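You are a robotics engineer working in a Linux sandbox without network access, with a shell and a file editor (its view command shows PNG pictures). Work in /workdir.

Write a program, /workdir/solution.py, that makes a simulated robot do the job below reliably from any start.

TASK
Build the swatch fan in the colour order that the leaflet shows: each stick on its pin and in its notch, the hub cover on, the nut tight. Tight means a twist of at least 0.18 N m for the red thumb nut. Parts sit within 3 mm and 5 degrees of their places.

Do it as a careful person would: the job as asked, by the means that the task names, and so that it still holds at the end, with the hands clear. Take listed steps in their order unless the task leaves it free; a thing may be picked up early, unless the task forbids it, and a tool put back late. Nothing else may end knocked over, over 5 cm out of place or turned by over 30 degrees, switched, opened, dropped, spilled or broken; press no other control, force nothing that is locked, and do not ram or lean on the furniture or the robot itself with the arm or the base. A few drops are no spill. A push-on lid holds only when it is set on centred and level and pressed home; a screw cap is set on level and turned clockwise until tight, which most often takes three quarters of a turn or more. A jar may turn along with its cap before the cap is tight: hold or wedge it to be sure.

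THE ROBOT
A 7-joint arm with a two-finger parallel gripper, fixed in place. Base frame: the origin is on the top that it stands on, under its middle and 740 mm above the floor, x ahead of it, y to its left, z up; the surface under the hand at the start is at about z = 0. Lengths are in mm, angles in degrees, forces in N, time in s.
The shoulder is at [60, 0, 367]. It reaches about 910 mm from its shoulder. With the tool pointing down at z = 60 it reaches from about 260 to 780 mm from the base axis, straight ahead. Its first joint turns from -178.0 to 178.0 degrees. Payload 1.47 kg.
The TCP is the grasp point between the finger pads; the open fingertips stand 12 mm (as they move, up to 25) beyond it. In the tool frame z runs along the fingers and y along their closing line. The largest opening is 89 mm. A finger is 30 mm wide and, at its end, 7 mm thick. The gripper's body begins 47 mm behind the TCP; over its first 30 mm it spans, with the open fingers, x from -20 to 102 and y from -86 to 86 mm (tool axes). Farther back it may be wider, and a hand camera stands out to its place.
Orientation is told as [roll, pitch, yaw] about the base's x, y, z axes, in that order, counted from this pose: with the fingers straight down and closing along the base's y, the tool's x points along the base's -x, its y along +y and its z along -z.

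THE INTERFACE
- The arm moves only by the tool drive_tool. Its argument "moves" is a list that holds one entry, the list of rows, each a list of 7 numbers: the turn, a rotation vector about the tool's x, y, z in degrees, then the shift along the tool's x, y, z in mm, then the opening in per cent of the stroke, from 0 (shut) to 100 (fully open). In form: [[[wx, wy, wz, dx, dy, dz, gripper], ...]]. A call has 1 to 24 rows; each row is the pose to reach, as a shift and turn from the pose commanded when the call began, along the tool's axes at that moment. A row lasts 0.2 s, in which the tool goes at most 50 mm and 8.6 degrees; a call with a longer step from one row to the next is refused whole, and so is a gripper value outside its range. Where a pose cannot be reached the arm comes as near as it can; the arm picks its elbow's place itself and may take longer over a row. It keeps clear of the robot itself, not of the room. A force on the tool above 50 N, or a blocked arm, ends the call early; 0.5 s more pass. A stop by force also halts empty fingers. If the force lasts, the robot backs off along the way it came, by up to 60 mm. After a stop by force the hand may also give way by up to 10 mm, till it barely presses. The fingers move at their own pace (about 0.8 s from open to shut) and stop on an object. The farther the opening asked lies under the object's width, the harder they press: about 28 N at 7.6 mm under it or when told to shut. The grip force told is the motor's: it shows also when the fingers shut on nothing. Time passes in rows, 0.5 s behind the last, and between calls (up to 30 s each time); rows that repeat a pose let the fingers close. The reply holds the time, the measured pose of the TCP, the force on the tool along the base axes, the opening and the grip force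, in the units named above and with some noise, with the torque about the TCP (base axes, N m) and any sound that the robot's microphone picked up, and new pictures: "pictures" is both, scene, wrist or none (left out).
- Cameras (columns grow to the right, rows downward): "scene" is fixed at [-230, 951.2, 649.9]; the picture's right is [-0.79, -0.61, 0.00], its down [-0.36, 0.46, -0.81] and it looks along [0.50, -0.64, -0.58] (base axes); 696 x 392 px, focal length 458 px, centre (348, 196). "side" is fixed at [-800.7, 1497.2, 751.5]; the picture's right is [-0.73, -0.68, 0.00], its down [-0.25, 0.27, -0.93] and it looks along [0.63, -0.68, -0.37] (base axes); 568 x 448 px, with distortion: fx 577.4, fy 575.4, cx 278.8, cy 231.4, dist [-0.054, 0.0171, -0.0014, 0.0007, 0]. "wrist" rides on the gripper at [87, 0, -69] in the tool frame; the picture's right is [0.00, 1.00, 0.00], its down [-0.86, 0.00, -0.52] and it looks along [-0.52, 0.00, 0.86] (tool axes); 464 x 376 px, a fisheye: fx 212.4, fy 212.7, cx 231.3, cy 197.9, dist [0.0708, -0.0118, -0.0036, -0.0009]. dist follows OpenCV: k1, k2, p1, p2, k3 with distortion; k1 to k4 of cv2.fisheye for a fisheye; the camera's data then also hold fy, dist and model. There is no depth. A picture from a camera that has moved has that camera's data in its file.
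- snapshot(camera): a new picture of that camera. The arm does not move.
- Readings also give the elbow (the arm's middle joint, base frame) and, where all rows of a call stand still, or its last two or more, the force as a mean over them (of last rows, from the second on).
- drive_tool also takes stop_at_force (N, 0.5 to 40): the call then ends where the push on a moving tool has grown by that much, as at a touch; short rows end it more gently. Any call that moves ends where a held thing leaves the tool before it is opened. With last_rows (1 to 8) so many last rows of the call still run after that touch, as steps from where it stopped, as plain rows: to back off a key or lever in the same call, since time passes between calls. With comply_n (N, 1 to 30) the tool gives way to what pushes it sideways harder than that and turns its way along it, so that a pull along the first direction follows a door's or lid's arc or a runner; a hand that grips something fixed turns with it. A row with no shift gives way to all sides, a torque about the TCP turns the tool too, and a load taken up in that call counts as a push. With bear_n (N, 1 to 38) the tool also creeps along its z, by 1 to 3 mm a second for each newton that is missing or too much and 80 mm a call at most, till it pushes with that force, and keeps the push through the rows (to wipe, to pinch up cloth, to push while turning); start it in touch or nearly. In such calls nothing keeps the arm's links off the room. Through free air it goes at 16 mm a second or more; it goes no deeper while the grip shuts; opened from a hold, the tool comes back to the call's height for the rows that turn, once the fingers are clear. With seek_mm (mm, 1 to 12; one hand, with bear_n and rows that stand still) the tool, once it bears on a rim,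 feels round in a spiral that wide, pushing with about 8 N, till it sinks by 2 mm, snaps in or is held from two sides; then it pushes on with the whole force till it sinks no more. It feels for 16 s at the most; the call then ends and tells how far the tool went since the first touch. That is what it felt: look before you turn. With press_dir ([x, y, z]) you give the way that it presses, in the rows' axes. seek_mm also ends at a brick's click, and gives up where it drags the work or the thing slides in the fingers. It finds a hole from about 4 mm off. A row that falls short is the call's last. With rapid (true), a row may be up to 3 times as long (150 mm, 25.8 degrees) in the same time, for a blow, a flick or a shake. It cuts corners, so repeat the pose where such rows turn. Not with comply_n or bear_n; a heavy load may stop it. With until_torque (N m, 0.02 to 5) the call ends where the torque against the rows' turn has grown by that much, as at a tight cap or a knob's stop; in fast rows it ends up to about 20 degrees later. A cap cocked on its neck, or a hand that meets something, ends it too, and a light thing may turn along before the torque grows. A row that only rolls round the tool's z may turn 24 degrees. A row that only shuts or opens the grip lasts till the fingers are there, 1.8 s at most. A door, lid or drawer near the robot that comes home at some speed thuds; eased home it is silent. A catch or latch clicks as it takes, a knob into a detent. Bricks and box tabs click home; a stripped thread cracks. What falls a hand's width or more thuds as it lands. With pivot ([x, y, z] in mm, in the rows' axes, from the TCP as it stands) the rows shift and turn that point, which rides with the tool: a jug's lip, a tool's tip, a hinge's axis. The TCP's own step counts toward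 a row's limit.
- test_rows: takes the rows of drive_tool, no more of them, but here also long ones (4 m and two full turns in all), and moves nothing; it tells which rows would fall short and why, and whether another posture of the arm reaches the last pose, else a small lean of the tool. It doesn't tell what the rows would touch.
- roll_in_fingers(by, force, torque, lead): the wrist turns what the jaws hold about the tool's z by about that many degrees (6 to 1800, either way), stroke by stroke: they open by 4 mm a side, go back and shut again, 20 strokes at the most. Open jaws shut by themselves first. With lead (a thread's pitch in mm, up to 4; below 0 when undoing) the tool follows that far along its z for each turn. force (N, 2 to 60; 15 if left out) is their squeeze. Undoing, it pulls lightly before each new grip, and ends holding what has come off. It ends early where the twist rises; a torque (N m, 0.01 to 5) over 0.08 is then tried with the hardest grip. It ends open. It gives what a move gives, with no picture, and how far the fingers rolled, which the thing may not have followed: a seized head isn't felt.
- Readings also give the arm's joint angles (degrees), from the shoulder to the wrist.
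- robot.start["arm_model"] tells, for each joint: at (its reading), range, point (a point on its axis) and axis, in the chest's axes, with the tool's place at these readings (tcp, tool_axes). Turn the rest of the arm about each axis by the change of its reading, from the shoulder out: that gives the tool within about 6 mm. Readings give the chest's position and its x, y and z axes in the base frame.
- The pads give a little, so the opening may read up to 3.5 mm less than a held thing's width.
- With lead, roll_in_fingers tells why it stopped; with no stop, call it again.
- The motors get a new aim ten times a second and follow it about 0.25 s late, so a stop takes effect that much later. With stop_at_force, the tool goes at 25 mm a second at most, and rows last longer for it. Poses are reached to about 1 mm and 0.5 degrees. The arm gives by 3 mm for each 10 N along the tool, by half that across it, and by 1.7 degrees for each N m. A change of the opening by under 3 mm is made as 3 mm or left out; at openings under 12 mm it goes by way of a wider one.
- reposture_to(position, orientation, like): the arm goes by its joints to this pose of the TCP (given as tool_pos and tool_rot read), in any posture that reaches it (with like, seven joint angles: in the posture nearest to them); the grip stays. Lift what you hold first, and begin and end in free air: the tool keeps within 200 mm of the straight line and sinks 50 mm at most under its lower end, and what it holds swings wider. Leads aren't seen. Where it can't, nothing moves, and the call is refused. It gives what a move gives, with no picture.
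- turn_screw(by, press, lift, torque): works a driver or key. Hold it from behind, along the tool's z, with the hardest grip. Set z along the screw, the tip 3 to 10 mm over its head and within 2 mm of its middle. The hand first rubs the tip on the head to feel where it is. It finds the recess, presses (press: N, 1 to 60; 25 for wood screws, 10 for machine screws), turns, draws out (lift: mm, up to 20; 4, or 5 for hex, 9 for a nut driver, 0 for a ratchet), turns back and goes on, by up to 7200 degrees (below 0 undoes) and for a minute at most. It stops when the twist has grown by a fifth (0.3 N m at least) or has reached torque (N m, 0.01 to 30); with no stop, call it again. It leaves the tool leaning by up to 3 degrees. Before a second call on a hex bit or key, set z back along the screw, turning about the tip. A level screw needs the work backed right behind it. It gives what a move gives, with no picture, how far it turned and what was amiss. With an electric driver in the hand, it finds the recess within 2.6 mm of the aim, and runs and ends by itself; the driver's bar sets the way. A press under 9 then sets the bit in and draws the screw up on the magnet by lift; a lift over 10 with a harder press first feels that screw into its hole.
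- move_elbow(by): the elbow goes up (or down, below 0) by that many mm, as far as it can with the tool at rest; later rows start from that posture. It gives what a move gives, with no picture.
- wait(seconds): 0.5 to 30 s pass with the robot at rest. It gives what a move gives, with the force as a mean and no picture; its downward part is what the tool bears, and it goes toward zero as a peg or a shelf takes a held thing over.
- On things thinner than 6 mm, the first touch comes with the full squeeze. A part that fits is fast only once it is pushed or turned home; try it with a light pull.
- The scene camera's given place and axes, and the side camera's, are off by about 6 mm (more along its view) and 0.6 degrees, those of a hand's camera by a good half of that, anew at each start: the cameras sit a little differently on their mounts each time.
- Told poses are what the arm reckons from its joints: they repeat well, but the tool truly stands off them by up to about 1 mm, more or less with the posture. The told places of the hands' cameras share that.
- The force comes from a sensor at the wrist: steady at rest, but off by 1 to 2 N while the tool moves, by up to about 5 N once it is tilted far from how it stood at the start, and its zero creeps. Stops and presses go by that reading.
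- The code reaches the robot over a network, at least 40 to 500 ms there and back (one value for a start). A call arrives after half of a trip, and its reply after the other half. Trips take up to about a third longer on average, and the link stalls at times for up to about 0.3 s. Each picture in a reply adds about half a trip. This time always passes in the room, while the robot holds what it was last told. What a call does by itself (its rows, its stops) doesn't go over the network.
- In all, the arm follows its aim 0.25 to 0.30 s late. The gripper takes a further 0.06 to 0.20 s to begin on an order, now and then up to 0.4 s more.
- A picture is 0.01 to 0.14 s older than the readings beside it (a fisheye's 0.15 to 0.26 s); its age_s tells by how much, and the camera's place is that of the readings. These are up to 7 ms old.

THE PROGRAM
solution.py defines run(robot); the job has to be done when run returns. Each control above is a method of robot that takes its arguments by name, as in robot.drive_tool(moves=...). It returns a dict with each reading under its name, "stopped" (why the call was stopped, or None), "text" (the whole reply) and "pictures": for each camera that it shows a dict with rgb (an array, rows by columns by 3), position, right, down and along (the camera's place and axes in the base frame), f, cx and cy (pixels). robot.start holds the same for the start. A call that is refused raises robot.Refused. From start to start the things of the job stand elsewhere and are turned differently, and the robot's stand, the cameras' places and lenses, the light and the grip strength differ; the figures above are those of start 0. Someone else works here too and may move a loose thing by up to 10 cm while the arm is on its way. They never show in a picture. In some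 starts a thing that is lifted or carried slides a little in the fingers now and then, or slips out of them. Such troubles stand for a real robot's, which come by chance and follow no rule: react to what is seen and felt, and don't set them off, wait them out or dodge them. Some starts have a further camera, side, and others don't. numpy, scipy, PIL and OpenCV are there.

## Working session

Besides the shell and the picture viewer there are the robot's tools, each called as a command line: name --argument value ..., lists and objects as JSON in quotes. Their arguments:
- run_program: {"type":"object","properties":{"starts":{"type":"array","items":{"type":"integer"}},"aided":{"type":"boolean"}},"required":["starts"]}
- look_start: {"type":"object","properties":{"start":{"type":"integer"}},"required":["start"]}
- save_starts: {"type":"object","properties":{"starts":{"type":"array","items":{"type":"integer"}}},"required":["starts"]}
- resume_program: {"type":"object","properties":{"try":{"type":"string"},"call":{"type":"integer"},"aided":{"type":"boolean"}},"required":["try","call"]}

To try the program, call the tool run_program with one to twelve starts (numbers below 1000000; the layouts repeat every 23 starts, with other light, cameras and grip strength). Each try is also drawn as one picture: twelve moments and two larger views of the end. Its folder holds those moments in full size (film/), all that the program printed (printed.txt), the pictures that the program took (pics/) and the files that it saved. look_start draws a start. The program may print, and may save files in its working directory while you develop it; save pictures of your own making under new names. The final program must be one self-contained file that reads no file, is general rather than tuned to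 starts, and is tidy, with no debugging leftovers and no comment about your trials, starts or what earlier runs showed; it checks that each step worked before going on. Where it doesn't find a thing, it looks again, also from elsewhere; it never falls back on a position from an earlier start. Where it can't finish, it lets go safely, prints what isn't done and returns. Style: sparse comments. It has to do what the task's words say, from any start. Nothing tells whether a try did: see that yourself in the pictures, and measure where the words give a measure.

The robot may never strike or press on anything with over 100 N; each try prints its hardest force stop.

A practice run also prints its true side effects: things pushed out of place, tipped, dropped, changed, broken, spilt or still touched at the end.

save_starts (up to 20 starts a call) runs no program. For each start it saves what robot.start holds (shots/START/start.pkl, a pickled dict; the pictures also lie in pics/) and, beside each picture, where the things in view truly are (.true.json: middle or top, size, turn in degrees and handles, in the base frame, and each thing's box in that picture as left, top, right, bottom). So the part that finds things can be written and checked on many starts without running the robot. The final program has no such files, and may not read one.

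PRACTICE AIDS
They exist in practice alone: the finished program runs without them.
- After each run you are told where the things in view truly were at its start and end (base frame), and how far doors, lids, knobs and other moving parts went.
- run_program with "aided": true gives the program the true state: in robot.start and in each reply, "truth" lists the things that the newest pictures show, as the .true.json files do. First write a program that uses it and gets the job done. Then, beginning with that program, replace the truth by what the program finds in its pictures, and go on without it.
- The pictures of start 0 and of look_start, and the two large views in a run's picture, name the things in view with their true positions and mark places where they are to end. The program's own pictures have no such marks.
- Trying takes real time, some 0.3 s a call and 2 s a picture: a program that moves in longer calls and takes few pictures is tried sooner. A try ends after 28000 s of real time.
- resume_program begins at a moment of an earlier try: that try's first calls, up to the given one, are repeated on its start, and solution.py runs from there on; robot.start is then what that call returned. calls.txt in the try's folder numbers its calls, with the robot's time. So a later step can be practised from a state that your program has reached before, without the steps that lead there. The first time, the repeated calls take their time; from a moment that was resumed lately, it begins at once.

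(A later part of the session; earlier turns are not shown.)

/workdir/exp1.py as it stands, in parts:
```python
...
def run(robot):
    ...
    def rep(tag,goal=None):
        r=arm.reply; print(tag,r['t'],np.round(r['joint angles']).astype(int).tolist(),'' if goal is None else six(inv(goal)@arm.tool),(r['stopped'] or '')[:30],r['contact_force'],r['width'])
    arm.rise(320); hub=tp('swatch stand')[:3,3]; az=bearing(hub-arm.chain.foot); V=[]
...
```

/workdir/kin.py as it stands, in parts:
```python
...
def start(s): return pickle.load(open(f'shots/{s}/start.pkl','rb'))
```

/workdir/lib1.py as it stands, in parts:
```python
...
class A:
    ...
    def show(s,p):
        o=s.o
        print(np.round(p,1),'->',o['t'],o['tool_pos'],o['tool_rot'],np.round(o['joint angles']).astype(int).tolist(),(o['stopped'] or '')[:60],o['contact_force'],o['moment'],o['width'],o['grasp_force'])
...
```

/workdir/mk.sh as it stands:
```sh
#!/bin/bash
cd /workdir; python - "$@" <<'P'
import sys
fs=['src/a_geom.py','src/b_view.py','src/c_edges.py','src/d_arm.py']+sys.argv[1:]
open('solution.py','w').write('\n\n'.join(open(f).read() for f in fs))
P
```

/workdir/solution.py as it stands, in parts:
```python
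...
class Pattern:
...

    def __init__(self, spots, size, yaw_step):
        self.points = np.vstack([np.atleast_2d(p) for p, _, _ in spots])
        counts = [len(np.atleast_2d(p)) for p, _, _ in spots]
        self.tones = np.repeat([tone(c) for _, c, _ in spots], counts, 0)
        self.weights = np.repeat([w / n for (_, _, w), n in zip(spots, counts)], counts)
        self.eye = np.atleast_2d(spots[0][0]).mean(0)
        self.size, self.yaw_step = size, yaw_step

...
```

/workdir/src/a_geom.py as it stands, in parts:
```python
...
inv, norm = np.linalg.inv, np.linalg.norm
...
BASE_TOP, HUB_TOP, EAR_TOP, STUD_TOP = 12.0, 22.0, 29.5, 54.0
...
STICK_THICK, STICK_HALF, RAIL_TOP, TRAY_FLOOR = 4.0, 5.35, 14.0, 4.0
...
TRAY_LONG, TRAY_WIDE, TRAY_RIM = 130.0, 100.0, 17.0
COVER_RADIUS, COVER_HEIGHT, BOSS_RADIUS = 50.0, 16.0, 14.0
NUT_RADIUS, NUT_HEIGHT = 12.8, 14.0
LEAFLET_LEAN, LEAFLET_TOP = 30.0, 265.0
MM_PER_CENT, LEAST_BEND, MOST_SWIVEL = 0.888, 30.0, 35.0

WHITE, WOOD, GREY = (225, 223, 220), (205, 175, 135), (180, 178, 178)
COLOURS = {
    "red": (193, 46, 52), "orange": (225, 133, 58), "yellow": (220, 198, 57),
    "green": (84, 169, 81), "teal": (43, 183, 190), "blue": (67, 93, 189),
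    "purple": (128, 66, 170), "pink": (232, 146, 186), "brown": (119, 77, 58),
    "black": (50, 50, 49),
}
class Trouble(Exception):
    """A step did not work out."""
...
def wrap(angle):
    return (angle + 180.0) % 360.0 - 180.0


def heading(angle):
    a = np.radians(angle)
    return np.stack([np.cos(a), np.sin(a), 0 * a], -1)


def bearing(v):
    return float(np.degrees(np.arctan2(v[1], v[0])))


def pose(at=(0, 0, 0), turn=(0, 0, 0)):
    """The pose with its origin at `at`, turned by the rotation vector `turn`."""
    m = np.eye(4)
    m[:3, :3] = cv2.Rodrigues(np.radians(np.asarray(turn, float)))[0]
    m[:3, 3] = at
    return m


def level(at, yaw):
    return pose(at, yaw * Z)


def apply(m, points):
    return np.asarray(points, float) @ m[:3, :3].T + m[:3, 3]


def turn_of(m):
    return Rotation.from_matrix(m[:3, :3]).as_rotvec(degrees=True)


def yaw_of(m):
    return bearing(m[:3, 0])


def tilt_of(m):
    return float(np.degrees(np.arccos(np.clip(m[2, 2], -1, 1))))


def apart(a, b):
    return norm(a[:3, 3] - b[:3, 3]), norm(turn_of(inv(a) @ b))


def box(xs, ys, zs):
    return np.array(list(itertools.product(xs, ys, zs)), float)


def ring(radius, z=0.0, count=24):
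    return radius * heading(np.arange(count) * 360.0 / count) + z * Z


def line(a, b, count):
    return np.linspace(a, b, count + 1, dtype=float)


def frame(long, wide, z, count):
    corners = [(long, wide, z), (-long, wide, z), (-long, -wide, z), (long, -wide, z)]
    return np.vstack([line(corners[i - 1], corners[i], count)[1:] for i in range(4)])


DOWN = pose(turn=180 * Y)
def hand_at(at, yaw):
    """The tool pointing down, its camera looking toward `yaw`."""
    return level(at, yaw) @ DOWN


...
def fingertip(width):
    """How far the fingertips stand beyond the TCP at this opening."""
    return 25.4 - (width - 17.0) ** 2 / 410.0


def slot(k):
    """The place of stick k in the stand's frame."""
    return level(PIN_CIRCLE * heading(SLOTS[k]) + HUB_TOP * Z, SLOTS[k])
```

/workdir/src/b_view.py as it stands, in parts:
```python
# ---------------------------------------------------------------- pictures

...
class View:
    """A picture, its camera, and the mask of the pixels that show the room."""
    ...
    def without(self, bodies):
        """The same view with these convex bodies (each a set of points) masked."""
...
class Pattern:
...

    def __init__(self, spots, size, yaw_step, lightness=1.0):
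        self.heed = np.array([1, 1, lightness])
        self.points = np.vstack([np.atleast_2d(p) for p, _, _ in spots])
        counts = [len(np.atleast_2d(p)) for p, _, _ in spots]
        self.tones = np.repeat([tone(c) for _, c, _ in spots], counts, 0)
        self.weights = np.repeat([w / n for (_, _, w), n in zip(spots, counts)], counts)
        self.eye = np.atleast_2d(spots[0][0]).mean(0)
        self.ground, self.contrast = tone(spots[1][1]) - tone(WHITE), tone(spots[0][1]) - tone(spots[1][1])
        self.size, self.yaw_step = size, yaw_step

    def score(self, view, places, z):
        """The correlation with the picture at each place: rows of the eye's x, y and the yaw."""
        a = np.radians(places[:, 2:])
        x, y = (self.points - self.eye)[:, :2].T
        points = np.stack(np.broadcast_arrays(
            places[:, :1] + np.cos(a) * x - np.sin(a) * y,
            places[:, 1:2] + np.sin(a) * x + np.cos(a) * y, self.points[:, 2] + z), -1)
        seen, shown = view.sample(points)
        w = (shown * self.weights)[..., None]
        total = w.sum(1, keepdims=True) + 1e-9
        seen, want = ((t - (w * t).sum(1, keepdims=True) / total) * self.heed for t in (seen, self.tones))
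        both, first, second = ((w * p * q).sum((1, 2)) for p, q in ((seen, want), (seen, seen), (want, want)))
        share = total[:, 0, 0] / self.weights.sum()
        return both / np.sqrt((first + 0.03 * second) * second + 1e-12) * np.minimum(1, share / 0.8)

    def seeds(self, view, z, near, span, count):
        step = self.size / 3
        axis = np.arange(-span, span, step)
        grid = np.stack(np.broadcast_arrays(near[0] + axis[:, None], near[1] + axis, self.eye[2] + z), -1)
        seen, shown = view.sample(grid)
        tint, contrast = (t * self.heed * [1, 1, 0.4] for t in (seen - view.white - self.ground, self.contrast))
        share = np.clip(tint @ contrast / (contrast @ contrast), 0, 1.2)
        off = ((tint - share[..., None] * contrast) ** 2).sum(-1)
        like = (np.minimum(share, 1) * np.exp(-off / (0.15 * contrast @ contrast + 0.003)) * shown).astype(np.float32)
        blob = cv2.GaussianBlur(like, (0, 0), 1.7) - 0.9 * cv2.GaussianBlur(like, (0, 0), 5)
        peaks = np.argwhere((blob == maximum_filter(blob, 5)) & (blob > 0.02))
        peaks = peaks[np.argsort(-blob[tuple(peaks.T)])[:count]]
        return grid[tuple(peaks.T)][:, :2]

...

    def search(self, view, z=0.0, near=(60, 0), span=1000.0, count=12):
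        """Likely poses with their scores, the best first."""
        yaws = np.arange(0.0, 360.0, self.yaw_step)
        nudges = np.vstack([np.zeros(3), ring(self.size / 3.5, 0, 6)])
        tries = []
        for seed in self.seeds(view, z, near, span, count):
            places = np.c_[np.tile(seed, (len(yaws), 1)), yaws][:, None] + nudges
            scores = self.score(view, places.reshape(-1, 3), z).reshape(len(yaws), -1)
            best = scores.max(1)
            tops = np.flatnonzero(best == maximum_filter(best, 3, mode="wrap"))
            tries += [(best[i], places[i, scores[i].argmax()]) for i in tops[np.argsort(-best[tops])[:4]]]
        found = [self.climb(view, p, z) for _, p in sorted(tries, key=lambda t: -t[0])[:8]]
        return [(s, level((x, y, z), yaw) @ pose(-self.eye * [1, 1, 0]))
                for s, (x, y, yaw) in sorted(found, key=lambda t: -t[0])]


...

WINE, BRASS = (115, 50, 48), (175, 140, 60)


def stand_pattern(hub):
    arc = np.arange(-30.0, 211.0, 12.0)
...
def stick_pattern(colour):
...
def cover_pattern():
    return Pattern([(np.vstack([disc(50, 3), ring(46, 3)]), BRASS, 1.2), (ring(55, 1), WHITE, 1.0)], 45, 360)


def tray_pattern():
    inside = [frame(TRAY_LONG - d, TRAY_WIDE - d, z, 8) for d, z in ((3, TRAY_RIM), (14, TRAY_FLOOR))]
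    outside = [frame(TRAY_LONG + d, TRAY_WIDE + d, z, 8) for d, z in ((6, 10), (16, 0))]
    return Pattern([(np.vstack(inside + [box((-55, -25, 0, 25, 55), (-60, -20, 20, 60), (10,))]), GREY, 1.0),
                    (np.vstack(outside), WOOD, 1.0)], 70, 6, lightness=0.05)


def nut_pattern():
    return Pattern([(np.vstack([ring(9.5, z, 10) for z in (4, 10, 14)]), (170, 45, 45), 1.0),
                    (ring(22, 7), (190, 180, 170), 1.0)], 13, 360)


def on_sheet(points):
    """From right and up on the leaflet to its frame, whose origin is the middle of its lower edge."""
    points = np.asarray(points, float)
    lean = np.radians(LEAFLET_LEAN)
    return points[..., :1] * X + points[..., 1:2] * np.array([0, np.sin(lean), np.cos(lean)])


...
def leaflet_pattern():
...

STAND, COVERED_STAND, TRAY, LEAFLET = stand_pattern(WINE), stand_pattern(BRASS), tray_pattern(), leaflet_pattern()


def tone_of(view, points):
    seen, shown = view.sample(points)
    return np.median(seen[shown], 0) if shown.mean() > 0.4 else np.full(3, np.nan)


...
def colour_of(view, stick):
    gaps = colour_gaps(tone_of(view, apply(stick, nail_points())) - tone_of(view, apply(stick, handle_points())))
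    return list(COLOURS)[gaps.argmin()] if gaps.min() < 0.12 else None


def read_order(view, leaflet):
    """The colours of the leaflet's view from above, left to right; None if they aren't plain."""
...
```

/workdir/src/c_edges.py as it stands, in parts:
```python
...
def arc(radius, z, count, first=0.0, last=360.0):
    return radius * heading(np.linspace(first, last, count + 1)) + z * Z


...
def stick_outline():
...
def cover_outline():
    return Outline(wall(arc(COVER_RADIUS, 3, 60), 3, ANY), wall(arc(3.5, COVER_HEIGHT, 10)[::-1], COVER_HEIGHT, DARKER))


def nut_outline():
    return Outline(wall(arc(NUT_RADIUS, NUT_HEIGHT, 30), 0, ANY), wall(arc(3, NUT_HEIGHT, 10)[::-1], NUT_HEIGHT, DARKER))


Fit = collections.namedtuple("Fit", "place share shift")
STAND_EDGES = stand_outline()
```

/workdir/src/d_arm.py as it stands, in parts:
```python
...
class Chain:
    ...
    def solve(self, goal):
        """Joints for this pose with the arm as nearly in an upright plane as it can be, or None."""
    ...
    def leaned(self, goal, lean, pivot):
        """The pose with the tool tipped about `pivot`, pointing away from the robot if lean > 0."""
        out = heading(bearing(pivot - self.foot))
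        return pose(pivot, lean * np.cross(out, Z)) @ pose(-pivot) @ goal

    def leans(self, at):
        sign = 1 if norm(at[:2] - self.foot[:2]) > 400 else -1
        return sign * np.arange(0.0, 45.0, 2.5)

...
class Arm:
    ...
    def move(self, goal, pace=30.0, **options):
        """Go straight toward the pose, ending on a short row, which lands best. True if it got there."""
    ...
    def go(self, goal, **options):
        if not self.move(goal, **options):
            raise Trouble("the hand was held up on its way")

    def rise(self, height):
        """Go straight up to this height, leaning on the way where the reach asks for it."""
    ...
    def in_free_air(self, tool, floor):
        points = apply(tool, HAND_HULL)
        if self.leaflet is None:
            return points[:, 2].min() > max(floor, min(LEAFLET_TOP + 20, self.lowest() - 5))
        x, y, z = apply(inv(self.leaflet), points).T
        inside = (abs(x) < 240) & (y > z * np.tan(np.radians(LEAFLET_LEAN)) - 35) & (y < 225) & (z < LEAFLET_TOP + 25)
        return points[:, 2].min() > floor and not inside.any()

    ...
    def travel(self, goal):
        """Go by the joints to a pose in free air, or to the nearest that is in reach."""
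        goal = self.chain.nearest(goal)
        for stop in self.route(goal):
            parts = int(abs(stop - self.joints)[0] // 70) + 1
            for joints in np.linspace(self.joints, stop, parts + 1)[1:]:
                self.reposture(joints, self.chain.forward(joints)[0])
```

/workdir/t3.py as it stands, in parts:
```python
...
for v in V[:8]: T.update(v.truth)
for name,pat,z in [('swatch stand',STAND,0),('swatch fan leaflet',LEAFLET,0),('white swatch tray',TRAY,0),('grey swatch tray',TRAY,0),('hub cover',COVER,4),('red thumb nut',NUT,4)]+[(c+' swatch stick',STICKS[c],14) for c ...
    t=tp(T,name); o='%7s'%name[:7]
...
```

View /workdir/m0.png

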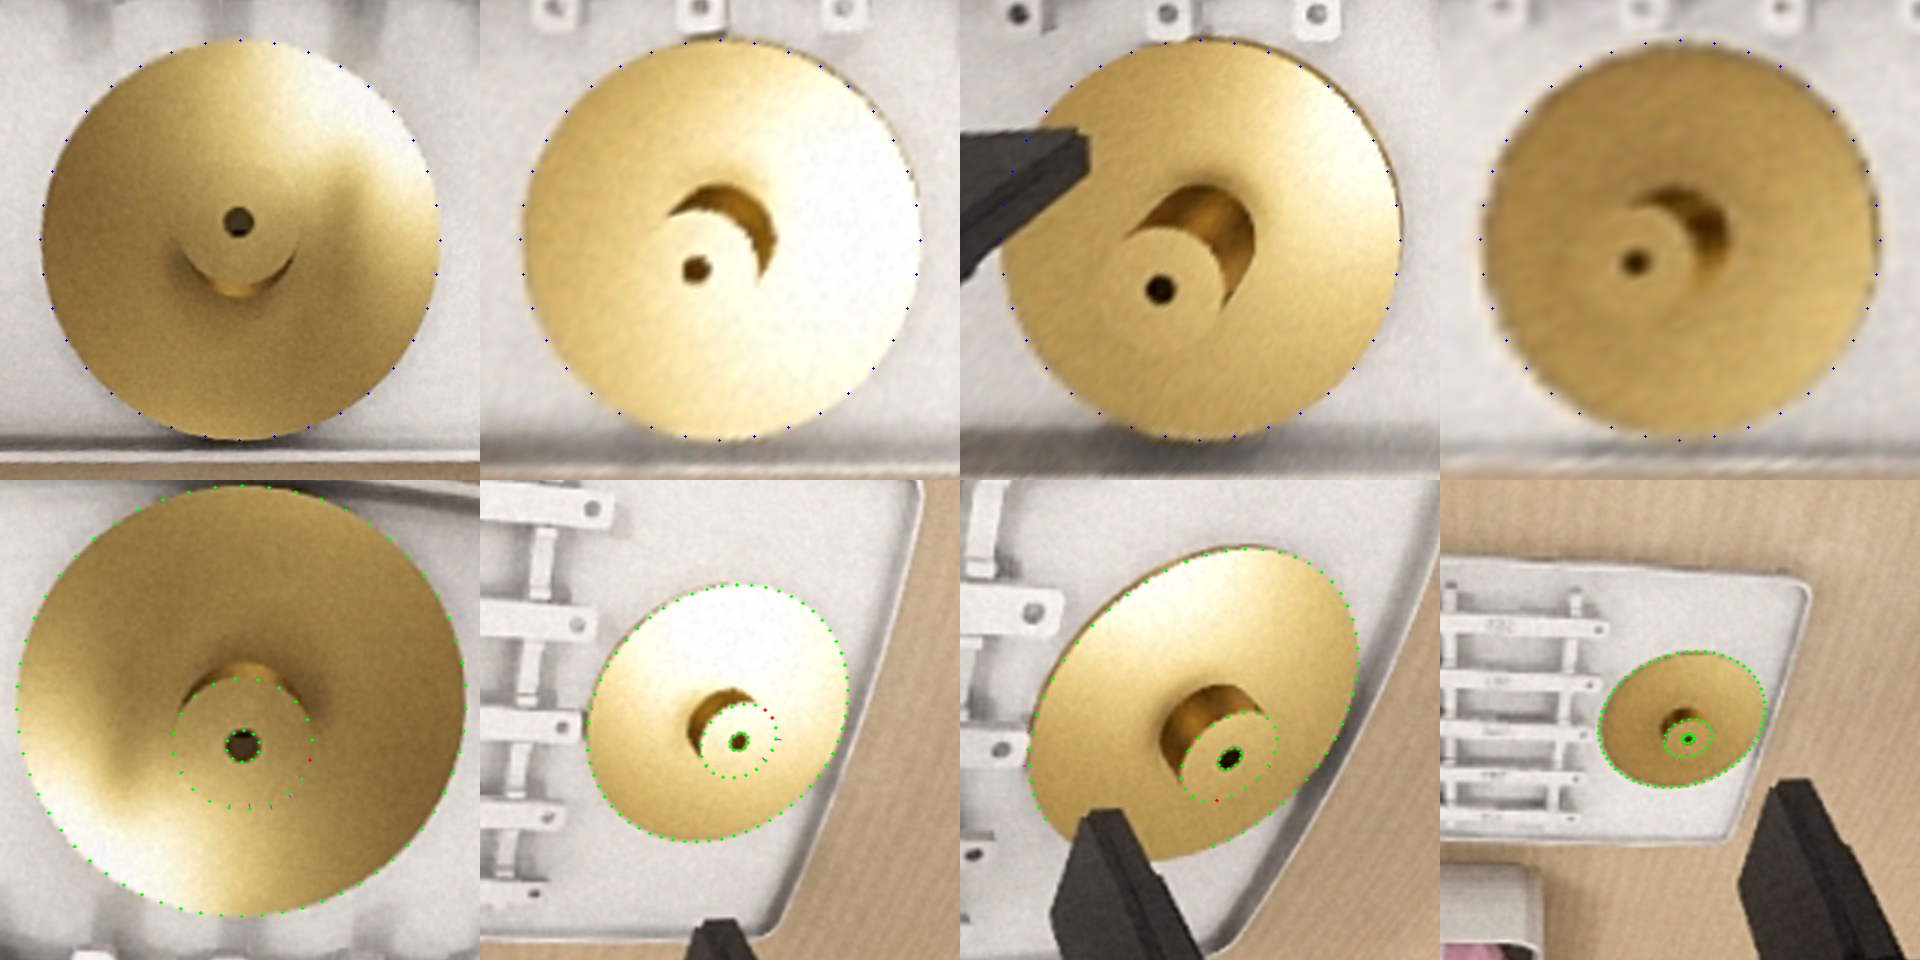

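```bash
cd /workdir; python - <<'E'
p='/workdir/src/b_view.py'; s=open(p).read()
s=s.replace("def __init__(self, spots, size, yaw_step, lightness=1.0):\n        self.heed = np.array([1, 1, lightness])","def __init__(self, spots, size, yaw_step):")
s=s.replace("((t - (w * t).sum(1, keepdims=True) / total) * self.heed for t in","(t - (w * t).sum(1, keepdims=True) / total for t in")
s=s.replace("t * self.heed * [1, 1, 0.4]","t * [1, 1, 0.4]")
s=s.replace(s[s.index("def tray_pattern"):s.index("def nut_pattern")],"")
s=s.replace("STAND, COVERED_STAND, TRAY, LEAFLET = stand_pattern(WINE), stand_pattern(BRASS), tray_pattern(), leaflet_pattern()","STAND, COVERED_STAND, LEAFLET = stand_pattern(WINE), stand_pattern(BRASS), leaflet_pattern()")
s=s.replace('''def tone_of(view''','''def leaflet_bodies(place):
    return [apply(place, on_sheet(box(np.linspace(u, u + 105, 3), np.linspace(0, 305, 5), (0,))))
            for u in range(-210, 210, 105)]


def tone_of(view''')
s=s.replace("near=(60, 0), span=1000.0","near=(0, 0), span=900.0")
open(p,'w').write(s)
p='/workdir/src/a_geom.py'; s=open(p).read()
s=s.replace("WHITE, WOOD, GREY = (225, 223, 220), (205, 175, 135), (180, 178, 178)","WHITE, WOOD, WINE, BRASS = (225, 223, 220), (205, 175, 135), (115, 50, 48), (175, 140, 60)")
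open(p,'w').write(s)
p='/workdir/src/b_view.py'; s=open(p).read()
s=s.replace("WINE, BRASS = (115, 50, 48), (175, 140, 60)\n\n\n","")
open(p,'w').write(s)
E
cat > src/e_job.py <<'E'
# ---------------------------------------------------------------- the parts

class Part:
    """A loose thing: how it looks, how it is held, and where it was last seen."""
    place = None
    colour = None
    play = (3.0, 0.7, 2.5, 1.5, 4.0, 0.7)

    def spot(self, view, near, span):
        """Its pose, if the picture shows it beyond doubt."""
        best = Fit(None, 0.68, None)
        for z in self.levels:
            for score, place in self.pattern.search(view, z, near, span)[:3]:
                if score < self.least_score or norm((place - view.pose)[:3, 3]) > 370:
                    continue
                if self.colour and colour_of(view, place) != self.colour:
                    continue
                fit = self.edges.fit([view], place, self.spread, self.hold)
                best = fit if fit.share > best.share else best
            if best.share > 0.88:
                break
        return best.place


class Stick(Part):
    edges, bodies = stick_outline(), staticmethod(stick_bodies)
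    hold, tips, width, release = np.array([43.0, 0, 2]), -5.5, 11.0, 17.0
    levels, least_score, spread = (RAIL_TOP, 2.0, HUB_TOP + 2), 0.7, (3, 3, 3, 1.5, 3, 3)

    def __init__(self, colour):
        self.name, self.colour, self.pattern = f"{colour} stick", colour, stick_pattern(colour)


class Cover(Part):
    name, pattern, edges, bodies = "hub cover", cover_pattern(), cover_outline(), staticmethod(cover_bodies)
    hold, tips, width, release = 10 * Z, 5.5, 2 * BOSS_RADIUS, 40.0
    levels, least_score, spread = (TRAY_FLOOR, HUB_TOP + STICK_THICK), 0.4, (4, 4, 4, 2, 2, 0)


class Nut(Part):
    name, pattern, edges, bodies = "thumb nut", nut_pattern(), nut_outline(), staticmethod(nut_bodies)
    hold, tips, width, release = 8 * Z, 3.0, 2 * NUT_RADIUS, 35.0
    levels, least_score, spread = (TRAY_FLOOR, BASE_TOP, STUD_TOP - 6), 0.55, (3, 3, 4, 1, 1, 0)


def likeliest(hits, alike):
    """The places of these (score, place) hits, those that most others bear out first, none twice."""
    support = [sum(score for score, other in hits if alike(place, other)) for _, place in hits]
    ranked = []
    for i in np.lexsort(([-score for score, _ in hits], np.negative(support))):
        if not any(alike(hits[i][1], other) for _, other in ranked):
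            ranked.append((support[i], hits[i][1]))
    return ranked


def same_place(a, b):
    return norm((a - b)[:2, 3]) < 45 and abs(wrap(yaw_of(a) - yaw_of(b))) < 15


def same_rack(a, b):
    along, across, _ = abs((inv(a) @ b)[:3, 3])
    return along < 25 and across < 150 and abs(wrap(yaw_of(a) - yaw_of(b))) < 12


def flat(place):
    return level(place[:3, 3], yaw_of(place))


def lifted(place, height):
    return pose(height * Z) @ place


# ---------------------------------------------------------------- the job

class Job:
    def __init__(self, robot):
        self.robot, self.arm = robot, Arm(robot)
        self.sticks = {colour: Stick(colour) for colour in COLOURS}
        self.cover, self.nut = Cover(), Nut()
        self.parts = [*self.sticks.values(), self.cover, self.nut]
        self.stand, self.trays = None, []
        self.seats = {}
        self.held = None
        self.views = [self.arm.view(p) if name == "wrist" else View(p) for name, p in robot.start["pictures"].items()]

    # ---- looking

    def azimuth(self, at):
        return bearing(at - self.arm.chain.foot)

    def look(self):
        view = self.arm.look()
        return view if self.arm.leaflet is None else view.without(leaflet_bodies(self.arm.leaflet))

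    def look_from(self, at, height, yaw):
        self.arm.travel(hand_at((at[0], at[1], height), yaw))
        return self.look()

    def glance_round(self):
        """New pictures from the fixed cameras."""
        for name in self.robot.start["pictures"]:
            if name != "wrist":
                self.views.append(View(self.robot.snapshot(camera=name)["pictures"][name]))

    def far_and_wide(self, pattern, confirm):
        """Find a big thing from high up: where the pictures hint at it, then all round."""
        arm, tried = self.arm, []
        facing = self.azimuth(arm.tool[:3, 3])
        for turn in (0, 50, -50, 100, -100, 150, -150):
            hits = [(score - 0.5, place) for view in self.views for score, place in pattern.search(view)[:2] if score > 0.55]
            for _, place in likeliest(hits, same_place)[:2]:
                if norm(place[:2, 3] - arm.chain.foot[:2]) < 780 and not any(same_place(place, old) for old in tried):
                    tried.append(place)
                    found = confirm(place)
                    if found is not None:
                        return found
            azimuth = wrap(facing + turn)
            self.glance_round()
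            self.views.append(self.look_from(arm.chain.foot + 380 * heading(azimuth), HIGH, azimuth + 25))
        return None

    def spot_stand(self, view, near, span=160):
        """The stand's pose in this picture, or None."""
        spread = (3, 3, 1.5, 0.2, 0.2, 2) if self.stand is not None else (5, 5, 6, 0.6, 0.6, 3)

        def fit_at(place):
            built = [body for part, seat in self.seats.items() for body in part.bodies(place @ seat)]
            return STAND_EDGES.fit([view.without(built)], level((*place[:2, 3], 0), yaw_of(place)), spread)

        best = fit_at(near)
        if best.share < 0.7:
            pattern = COVERED_STAND if self.cover in self.seats else STAND
            for _, place in pattern.search(view, 0, near[:3, 3], span)[:4]:
                for turn in (0, 18, -18):
                    best = max(best, fit_at(place @ level(0 * Z, turn)), key=lambda fit: fit.share)
        return fit_at(best.place).place if best.share > 0.55 else None

    def find_stand(self):
        def confirm(place):
            at = place[:3, 3]
            self.views.append(self.look_from(at, HIGH, self.azimuth(at) + 300))
            return self.spot_stand(self.views[-1], place, 250)

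        stand = self.far_and_wide(STAND, confirm)
        if stand is None:
            raise Trouble("the stand was not found")
        for turn in (180, 60):
            self.views.append(self.look_from(stand[:3, 3], HIGH, self.azimuth(stand[:3, 3]) + turn))
        return stand

    def read_leaflet(self):
        """The colour order, once two pictures agree on it."""
        arm, readings = self.arm, []

        def look_at(leaflet, spot):
            arm.travel(leaflet @ hand_at(spot, 90))
            view = arm.look()
            for score, place in LEAFLET.search(view, 0, apply(leaflet, LEAFLET.eye), 150)[:1]:
                if score > 0.8:
                    arm.leaflet = place
                    readings.append(read_order(view, place))
                    return place
            return None

        if self.far_and_wide(LEAFLET, lambda place: look_at(place, (110, 20, HIGH))) is None:
            raise Trouble("the leaflet was not found")
        for spot in ((134, 10, 200), (134, 15, 160), (95, 10, 180), (170, 10, 180), (134, 40, 240), (134, -20, 130)):
            look_at(arm.leaflet, spot)
            if readings[-1] and readings.count(readings[-1]) > 1:
                return readings[-1]
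        raise Trouble("the leaflet could not be read")

    def calibrate(self, stand):
        """Measure how the hand's camera sits, from pictures of the stand taken round it."""
        arm = self.arm
        for _ in range(3):
            at, views = stand[:3, 3], []
            for height, turn in ((130, 60), (130, 180), (130, 300), (260, 300), (260, 120)):
                views.append(self.look_from(at, height, self.azimuth(at) + turn))
            places = [self.spot_stand(view, stand) for view in views]
            places = [place for place in places if place is not None]
            stand = places[-1] if places else self.find_stand()
            fit = STAND_EDGES.fit(views, level((*stand[:2, 3], 0), yaw_of(stand)), (10, 10, 0.7, 0.15, 0.15, 5),
                                  reaches=(12, 9, 6, 4, 3, 2, 2), mount=(4, 4, 4, 0.5, 0.5, 0.5))
            if len(places) > 3 and all(apart(p, stand)[0] < 22 for p in places) and fit.share > 0.65:
                arm.mount, self.stand = fit.shift, fit.place
                self.views += views
                for view in self.views:
                    view.pose = view.told @ fit.shift if view.fisheye else view.told
                return
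        raise Trouble("the stand could not be measured")

    def take_stock(self, view, parts):
        for part in parts:
            if part.place is None:
                part.place = part.spot(view, apply(view.pose, 170 * Z), 300)

    def hunches(self, parts):
        """Where several pictures hint at these parts."""
        leaflet = leaflet_bodies(self.arm.leaflet)
        views, sticks, others = [view.without(leaflet) for view in self.views[-10:]], [], []
        for part, view in itertools.product(parts, views):
            for score, place in part.pattern.search(view, part.levels[0], count=8)[:2]:
                if part.colour and score > 0.68 and colour_of(view, place) == part.colour:
                    sticks.append((score, place))
                elif not part.colour and score > 0.7:
                    others.append((score, place))
        ranked = likeliest(sticks, same_rack)[:4] + likeliest(others, same_place)[:4]
        return [place for support, place in sorted(ranked, key=lambda hunch: -hunch[0])
                if support > 1.3 and norm(place[:2, 3] - self.arm.chain.foot[:2]) < 850]

    def search_at(self, at, yaw, parts):
        try:
            self.views.append(self.look_from(at, MIDWAY, yaw))
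        except (Trouble, self.robot.Refused):
            return
        self.take_stock(self.views[-1], parts)

    def search(self, parts, last=None):
        """Look for these parts: by hunch, then over all the places where work goes on."""
        def missing():
            return [part for part in parts if part.place is None]

        for sweep in range(2):
            for place in self.hunches(missing()):
                if missing():
                    self.search_at(apply(place, 70 * X), yaw_of(place) + 180 * sweep, missing())
            hub = self.stand[:3, 3]
            spots = [hub] + [m[:3, 3] for m in self.trays] + [(m[:3, 3] + hub) / 2 for m in self.trays]
            spots += list(apply(self.stand, ring(170, 0, 4)))
            for at in ([] if last is None else [last[:3, 3]]) + spots:
                if missing():
                    self.search_at(at, self.azimuth(at) + 180 - 140 * sweep, missing())
            if not missing():
                return
            self.glance_round()
        raise Trouble("not found: " + ", ".join(part.name for part in missing()))

    def survey(self):
        """Find everything and return the sticks in the leaflet's order."""
        self.arm.rise(HIGH)
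        stand = self.find_stand()
        order = self.read_leaflet()
        self.calibrate(stand)
        sticks = list(self.sticks.values())
        self.search(sticks)
        for stick in sticks:
            rack = [other.place for other in sticks if same_rack(stick.place, other.place)]
            middle = np.mean([place[:3, 3] for place in rack], 0)
            if len(rack) == 5 and norm(middle - stick.place[:3, 3]) < 10:
                self.trays.append(level((*middle[:2], 0), yaw_of(stick.place)) @ pose(13 * X))
        for view in self.views[:-6:-1]:
            self.take_stock(view, [self.cover, self.nut])
        return [self.sticks[colour] for colour in order]

    # ---- picking

    def obstacles(self):
        """Points on what stands low on the table and could be in the fingers' way."""
        points = [apply(self.stand, np.vstack([arc(125, 0, 80, 0, 180), line((-125, -56, 0), (125, -56, 0), 50)]))]
        for tray in self.trays:
            points.append(apply(tray, np.vstack([frame(TRAY_LONG - 4, TRAY_WIDE - 4, 0, 60), line((-4, -82, 0), (-4, 82, 0), 40)])))
        return np.vstack(points)

    def grips(self, part):
        """Ways to take the part, as (yaw, shift along the fingers' width), the best first."""
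        if part.colour:
            return [(yaw_of(part.place), 0.0)]
        at = part.place[:3, 3]
        far = norm(at[:2] - self.arm.chain.foot[:2]) > 480
        ways = []
        for turn, shift in itertools.product(range(-180, 180, 15), (0, -4, 4, -8, 8)):
            yaw = self.azimuth(at) + turn + (0 if far else 180)
            x, y, _ = abs(apply(inv(level(at, yaw) @ pose(shift * X)), self.obstacles())).T
            room = np.maximum(x - 15, y - part.release / 2 - 7).min()
            if self.arm.in_free_air(hand_at(at + 30 * Z, yaw), -20):
                ways.append((30 * min(room, 3.5) - 3 * abs(shift) - abs(turn) / 6, yaw, shift))
        return [(yaw, shift) for _, yaw, shift in sorted(ways, reverse=True)]

    def grip_pose(self, part, yaw, shift):
        chain, hold = self.arm.chain, apply(part.place, part.hold)
        tcp = hold + shift * heading(yaw) + (part.tips - part.hold[2] + fingertip(part.width)) * Z
        for lean in chain.leans(hold):
            grip = chain.leaned(hand_at(tcp, yaw), lean, hold)
            if chain.solve(grip) is not None and chain.solve(lifted(grip, 25)) is not None:
                return grip
        raise Trouble(f"the {part.name} is out of reach")

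    def close_in(self, part, choice):
        """Bring the camera over the part and see it there. Gives the picture and the way to grip."""
        for _ in range(4):
            if part.place is None:
                self.search([part])
            was, ways = part.place, self.grips(part)
            yaw, shift = ways[min(choice * 3, len(ways) - 1)]
            hold = apply(was, part.hold)
            over = hold + 57 * heading(yaw)
            if norm(over[:2] - self.arm.chain.foot[:2]) < 215:
                over = self.arm.chain.foot + 215 * heading(self.azimuth(hold))
            view = self.look_from(over, max(OVER, hold[2] + 65), yaw)
            part.place = part.spot(view, apply(was, part.pattern.eye), 150)
            if part.place is None:
                self.search([part], was)
            elif norm((part.place - was)[:2, 3]) < 12 and abs(wrap(yaw_of(part.place) - yaw_of(was))) < 10:
                return view, yaw, shift
        raise Trouble(f"the {part.name} did not stay where it was seen")

    def pick(self, part, choice):
        arm = self.arm
        first, yaw, shift = self.close_in(part, choice)
        on_stand = part.colour and part.place[2, 3] > HUB_TOP - 3
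        arm.opening = part.release + (8 if part.colour and not on_stand else 0)
        arm.go(lifted(self.grip_pose(part, yaw, shift), 24))
        fit = part.edges.fit([first, arm.look()], part.place, part.spread, part.hold)
        if fit.share < 0.62:
            raise Trouble(f"the {part.name} is not where it was")
        part.place = fit.place
        grip = self.grip_pose(part, yaw_of(fit.place) if part.colour else yaw, shift)
        if not arm.move(grip, pace=2.5, stop_at_force=3):
            arm.move(lifted(arm.tool, 1.2))
            if arm.tool[2, 3] - grip[2, 3] > (8 if part.colour else 4):
                raise Trouble(f"the fingers met something beside the {part.name}")
        arm.grip(0)
        if abs(arm.width - part.width + 0.5) > 3.5:
            raise Trouble(f"the fingers missed the {part.name}")
        if not part.colour:
            part.place = part.place @ level(0 * Z, yaw - yaw_of(part.place))
        self.held = inv(arm.tool) @ part.place
        self.held[1, 3] -= apply(self.held, part.hold)[1]
        arm.rise(max(CARRY, arm.tool[2, 3] + 40))

    # ---- carrying and placing

    def holding(self, part):
        return self.held is not None and abs(self.arm.width - part.width + 0.5) < 4.5 and self.arm.opening == 0

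    def size_up(self, part):
        """Measure the held part and the stand in one picture. Gives how far either had shifted."""
        arm, view = self.arm, self.look()
        if not self.holding(part):
            raise Trouble(f"the {part.name} has left the fingers")
        was = arm.tool @ self.held
        best = part.edges.fit([view], was, part.play, part.hold)
        if best.share < 0.8:
            for along, down in itertools.product((0, -4, 4, -8, 8, -13, 13), (0, -5)):
                fit = part.edges.fit([view], was @ pose((along, 0, down)), part.play, part.hold)
                best = fit if fit.share > best.share + 0.05 else best
        now = best.place if best.share > 0.55 else was
        self.held = inv(arm.tool) @ now
        stand = self.spot_stand(view.without(part.bodies(now)), self.stand)
        if stand is None:
            return np.inf
        shifted, self.stand = max(apart(now, was)[0], *apart(stand, self.stand)), stand
        return shifted

    def aim(self, seat):
        """The tool's pose that brings the held part level onto this seat of the stand."""
        return self.stand @ seat @ inv(self.held)

    def bring_over(self, part, seat, gap):
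        """Carry the held part to just above its seat, and make sure of both there."""
        arm = self.arm
        for attempt in range(4):
            over = self.aim(seat)
            over[:3, 3] = self.stand[:3, 3] + max(CARRY + 60 * attempt, over[2, 3] + gap + 15) * Z
            arm.travel(over)
            if self.size_up(part) < 25:
                for _ in range(3):
                    arm.go(lifted(self.aim(seat), gap))
                    shifted = self.size_up(part)
                    if shifted < 3:
                        return
                    if shifted > 25:
                        break
                arm.rise(CARRY)
        raise Trouble("the stand is not to be seen")

    def lower(self, seat, start, force=3):
        """Feel down to the seat from `start` above it. Gives the height at which the part stopped."""
        arm, goal = self.arm, self.aim(seat)
        arm.go(lifted(goal, start))
        arm.move(lifted(goal, -3), pace=1.6, stop_at_force=force)
        return arm.tool[2, 3] - goal[2, 3]

    def let_go(self, part):
        arm = self.arm
        part.place, self.held = arm.tool @ self.held, None
        arm.grip(part.release)
        arm.move(arm.tool @ pose(-30 * Z), pace=10)

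    def sits(self, part, seat, view):
        """Whether the picture shows the part in its seat."""
        others = [body for other, at in self.seats.items() if other is not part for body in other.bodies(self.stand @ at)]
        stand = self.spot_stand(view.without(part.bodies(self.stand @ seat)), self.stand)
        if stand is None:
            return False
        self.stand = stand
        fit = part.edges.fit([view.without(others) if part.colour else view], stand @ seat, part.spread, part.hold)
        off = inv(stand @ seat) @ fit.place
        return fit.share > 0.65 and norm(off[:2, 3]) < 1.8 and abs(off[2, 3]) < 2.6 and norm(turn_of(off)[1:]) < 2.2

    def back_off(self, part):
        """Get clear after a step that failed, keeping the part if it is held."""
        if not self.holding(part):
            self.held = None
            if self.arm.opening < part.release:
                self.arm.grip(part.release)
        self.arm.rise(CARRY)

    def install(self, part, put):
        trouble = None
        for attempt in range(6):
            try:
                if self.held is None:
                    self.pick(part, attempt)
                return put()
            except (Trouble, self.robot.Refused) as error:
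                trouble = error
                self.back_off(part)
        raise Trouble(f"the {part.name} is not in place ({trouble})")

    def put_stick(self, stick, k):
        seat = slot(k)
        self.bring_over(stick, seat, 12)
        self.lower(seat, 8)
        self.let_go(stick)
        if not self.sits(stick, seat, self.look()):
            raise Trouble(f"the {stick.name} missed its pin or its notch")
        self.seats[stick] = seat
        self.arm.rise(CARRY)

    def put_cover(self):
        seat = level((HUB_TOP + STICK_THICK) * Z, -90)
        on_top = STUD_TOP - seat[2, 3]
        self.bring_over(self.cover, seat, on_top + 7)
        if self.lower(lifted(seat, on_top - 6), 10) > 0:
            raise Trouble("the cover's hole missed the stud")
        self.lower(seat, 8, force=5)
        self.let_go(self.cover)
        if not self.sits(self.cover, seat, self.look()):
            raise Trouble("the cover is not down on the sticks")
        self.seats[self.cover] = seat
        self.arm.rise(CARRY)

    def put_nut(self):
        yaw = self.azimuth(self.stand[:3, 3]) + 180 - yaw_of(self.stand)
        seat = level(STUD_TOP * Z, yaw)
        self.bring_over(self.nut, seat, 7)
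        self.lower(seat, 4)

    def build(self):
        sticks = self.survey()
        for k, stick in enumerate(sticks):
            self.install(stick, lambda: self.put_stick(stick, k))
        self.install(self.cover, self.put_cover)
        self.install(self.nut, self.put_nut)


def run(robot):
    job = Job(robot)
    try:
        job.build()
    except (Trouble, robot.Refused) as trouble:
        print("Not finished:", trouble)
E
python - <<'E'
p='/workdir/src/a_geom.py'; s=open(p).read()
s=s.replace("MM_PER_CENT,","HIGH, MIDWAY, CARRY, OVER = 320.0, 170.0, 108.0, 92.0\nMM_PER_CENT,")
open(p,'w').write(s)
E
cat > tail.py <<'E'
# ---- development tracing
import pickle as _pk, time as _tm, os as _os, sys as _sys
_LOG=[]; _F=[None]; _J=[None]
def _six(m): return None if m is None else np.round(np.r_[m[:3,3],turn_of(m)],1).tolist()
def _say(*a):
    if _F[0] is None: _F[0]=open('trace.txt','w')
    j=_J[0]; print('%6.1f c%d p%d'%(j.arm.reply['t'] if j else 0,_N[0],len(_LOG)-1),*a,file=_F[0],flush=True)
_N=[0]
def _wrap(cls,name,show):
    f=getattr(cls,name)
    def g(self,*a,**k):
        try: r=f(self,*a,**k)
        except Exception as e:
            if not getattr(e,'_seen',0): e._seen=1; _say('!!',name,type(e).__name__,str(e)[:300]); print('!! t=%s %s: %s'%(_J[0].arm.reply['t'],name,str(e)[:110]))
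            raise
        s=show(self,r,*a,**k)
        if s is not None: _say(name,s)
        return r
    setattr(cls,name,g)
def _look(arm,v):
    j=_J[0]; _LOG.append((_sys._getframe(3).f_code.co_name,{k:x for k,x in arm.reply.items()},arm.mount,j.stand,j.held))
    with open('log.pkl','ab') as f: _pk.dump(_LOG[-1],f)
    _LOG[-1]=None
_last=[None]
def _fit(o,r,views,place,*a,**k):
    _last[0]=r
    if o is STAND_EDGES: _last.append(r.share)
    if _sys._getframe(2).f_code.co_name in ('pick','size_up','sits','calibrate'): return '%s %.2f %s'%(_sys._getframe(2).f_code.co_name,r.share,_six(inv(place)@r.place))+(' mount %s'%_six(r.shift) if 'mount' in k else '')
def _note(arm,r,reply):
    _N[0]+=1
    if reply.get('stopped') and _J[0]: return 'STOP %s F=%s'%(reply['stopped'][:150],reply['contact_force'])
_wrap(Arm,'look',_look); _wrap(Outline,'fit',_fit); _wrap(Arm,'note',_note)
_wrap(Arm,'move',lambda a,r,g,**k: None if r else 'SHORT %s %s'%(_six(inv(g)@a.tool),np.round(a.joints).tolist()))
_wrap(Arm,'grip',lambda a,r,o:'%s -> %s F=%s'%(o,a.width,a.reply['contact_force']))
_wrap(Arm,'travel',lambda a,r,g:'%s lean %.0f %s'%(np.round(a.tool[:3,3]).tolist(),tilt_of(a.tool@DOWN),np.round(a.joints).astype(int).tolist()))
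_wrap(Part,'spot',lambda p,r,*a: None if r is None and _sys._getframe(2).f_code.co_name=='take_stock' else '%s %s'%(p.name,_six(r)))
_wrap(Job,'spot_stand',lambda j,r,*a:'%s %.2f'%(_six(r),_last[-1]))
_wrap(Job,'hunches',lambda j,r,*a:[_six(x) for x in r])
_wrap(Job,'read_leaflet',lambda j,r:'%s %s'%(r,_six(j.arm.leaflet)))
_wrap(Job,'lower',lambda j,r,*a,**k:'%.1f F=%s'%(r,j.arm.reply['contact_force']))
_wrap(Job,'sits',lambda j,r,p,*a:'%s %s'%(p.name,r))
def _snap(j,name):
    st={k:v for k,v in j.__dict__.items() if k in('stand','trays','held')}
    st.update(places=[p.place for p in j.parts],seats={j.parts.index(p):s for p,s in j.seats.items()},mount=j.arm.mount,leaflet=j.arm.leaflet,opening=j.arm.opening,start={k:v for k,v in j.robot.start.items() if k!='pictures'})
    _pk.dump(st,open('state_%s.pkl'%name.replace(' ','_'),'wb')); return '===== '+name
_wrap(Job,'pick',lambda j,r,p,c:'%s held %s'%(p.name,_six(DOWN@j.held)))
_wrap(Job,'install',lambda j,r,p,*a:_snap(j,p.name))
_wrap(Job,'survey',lambda j,r:_snap(j,'survey'))
_init=Job.__init__
def _new(self,robot):
    _init(self,robot); _J[0]=self
Job.__init__=_new
E
./mk.sh src/e_job.py tail.py; python -c "import solution"
```

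```text
(no output)
```

run_program --starts '[16]' --aided true

```text
start 16: the program ran to its end; ended at 24 s after 9 calls; force stops 0; side effects: none; picture: runs/010_start16/film.png
truly, at the start (base frame, mm): swatch stand middle [226.0, 401.0, 27.0], turned -86.0 degrees; blue swatch stick middle [311.0, 738.0, 17.0], turned 8.0 degrees; red swatch stick middle [316.0, 705.0, 17.0], turned 8.0 degrees; black swatch stick middle [320.0, 671.0, 17.0], turned 8.0 degrees; yellow swatch stick middle [325.0, 637.0, 17.0], turned 8.0 degrees; pink swatch stick middle [329.0, 604.0, 17.0], turned 8.0 degrees; hub cover middle [203.0, 656.0, 12.0], turned -82.0 degrees; green swatch stick middle [332.0, 213.0, 17.0], turned 1.0 degrees; brown swatch stick middle [333.0, 179.0, 17.0], turned 1.0 degrees; orange swatch stick middle [333.0, 145.0, 17.0], turned 1.0 degrees; purple swatch stick middle [334.0, 111.0, 17.0], turned 1.0 degrees; teal swatch stick middle [334.0, 77.0, 17.0], turned 1.0 degrees; red thumb nut middle [204.0, 100.0, 11.0], turned 86.0 degrees; white swatch tray middle [277.0, 665.0, 9.0], turned -82.0 degrees; swatch fan leaflet middle [559.0, 247.0, 133.0], turned -88.0 degrees; grey swatch tray middle [290.0, 144.0, 9.0], turned -89.0 degrees
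truly, at the end (base frame, mm): swatch stand middle [226.0, 401.0, 27.0], turned -86.0 degrees; blue swatch stick middle [311.0, 738.0, 17.0], turned 8.0 degrees; red swatch stick middle [316.0, 705.0, 17.0], turned 8.0 degrees; black swatch stick middle [320.0, 671.0, 17.0], turned 8.0 degrees; yellow swatch stick middle [325.0, 637.0, 17.0], turned 8.0 degrees; pink swatch stick middle [329.0, 604.0, 17.0], turned 8.0 degrees; hub cover middle [203.0, 656.0, 12.0], turned -82.0 degrees; green swatch stick middle [332.0, 213.0, 17.0], turned 1.0 degrees; brown swatch stick middle [333.0, 179.0, 17.0], turned 1.0 degrees; orange swatch stick middle [333.0, 145.0, 17.0], turned 1.0 degrees; purple swatch stick middle [334.0, 111.0, 17.0], turned 1.0 degrees; teal swatch stick middle [334.0, 77.0, 17.0], turned 1.0 degrees; red thumb nut middle [204.0, 100.0, 11.0], turned 86.0 degrees; swatch fan leaflet middle [559.0, 247.0, 133.0], turned -88.0 degrees; grey swatch tray middle [290.0, 144.0, 9.0], turned -89.0 degrees
!! t=23.5 travel: there is no free way for the hand
Not finished: there is no free way for the hand
```

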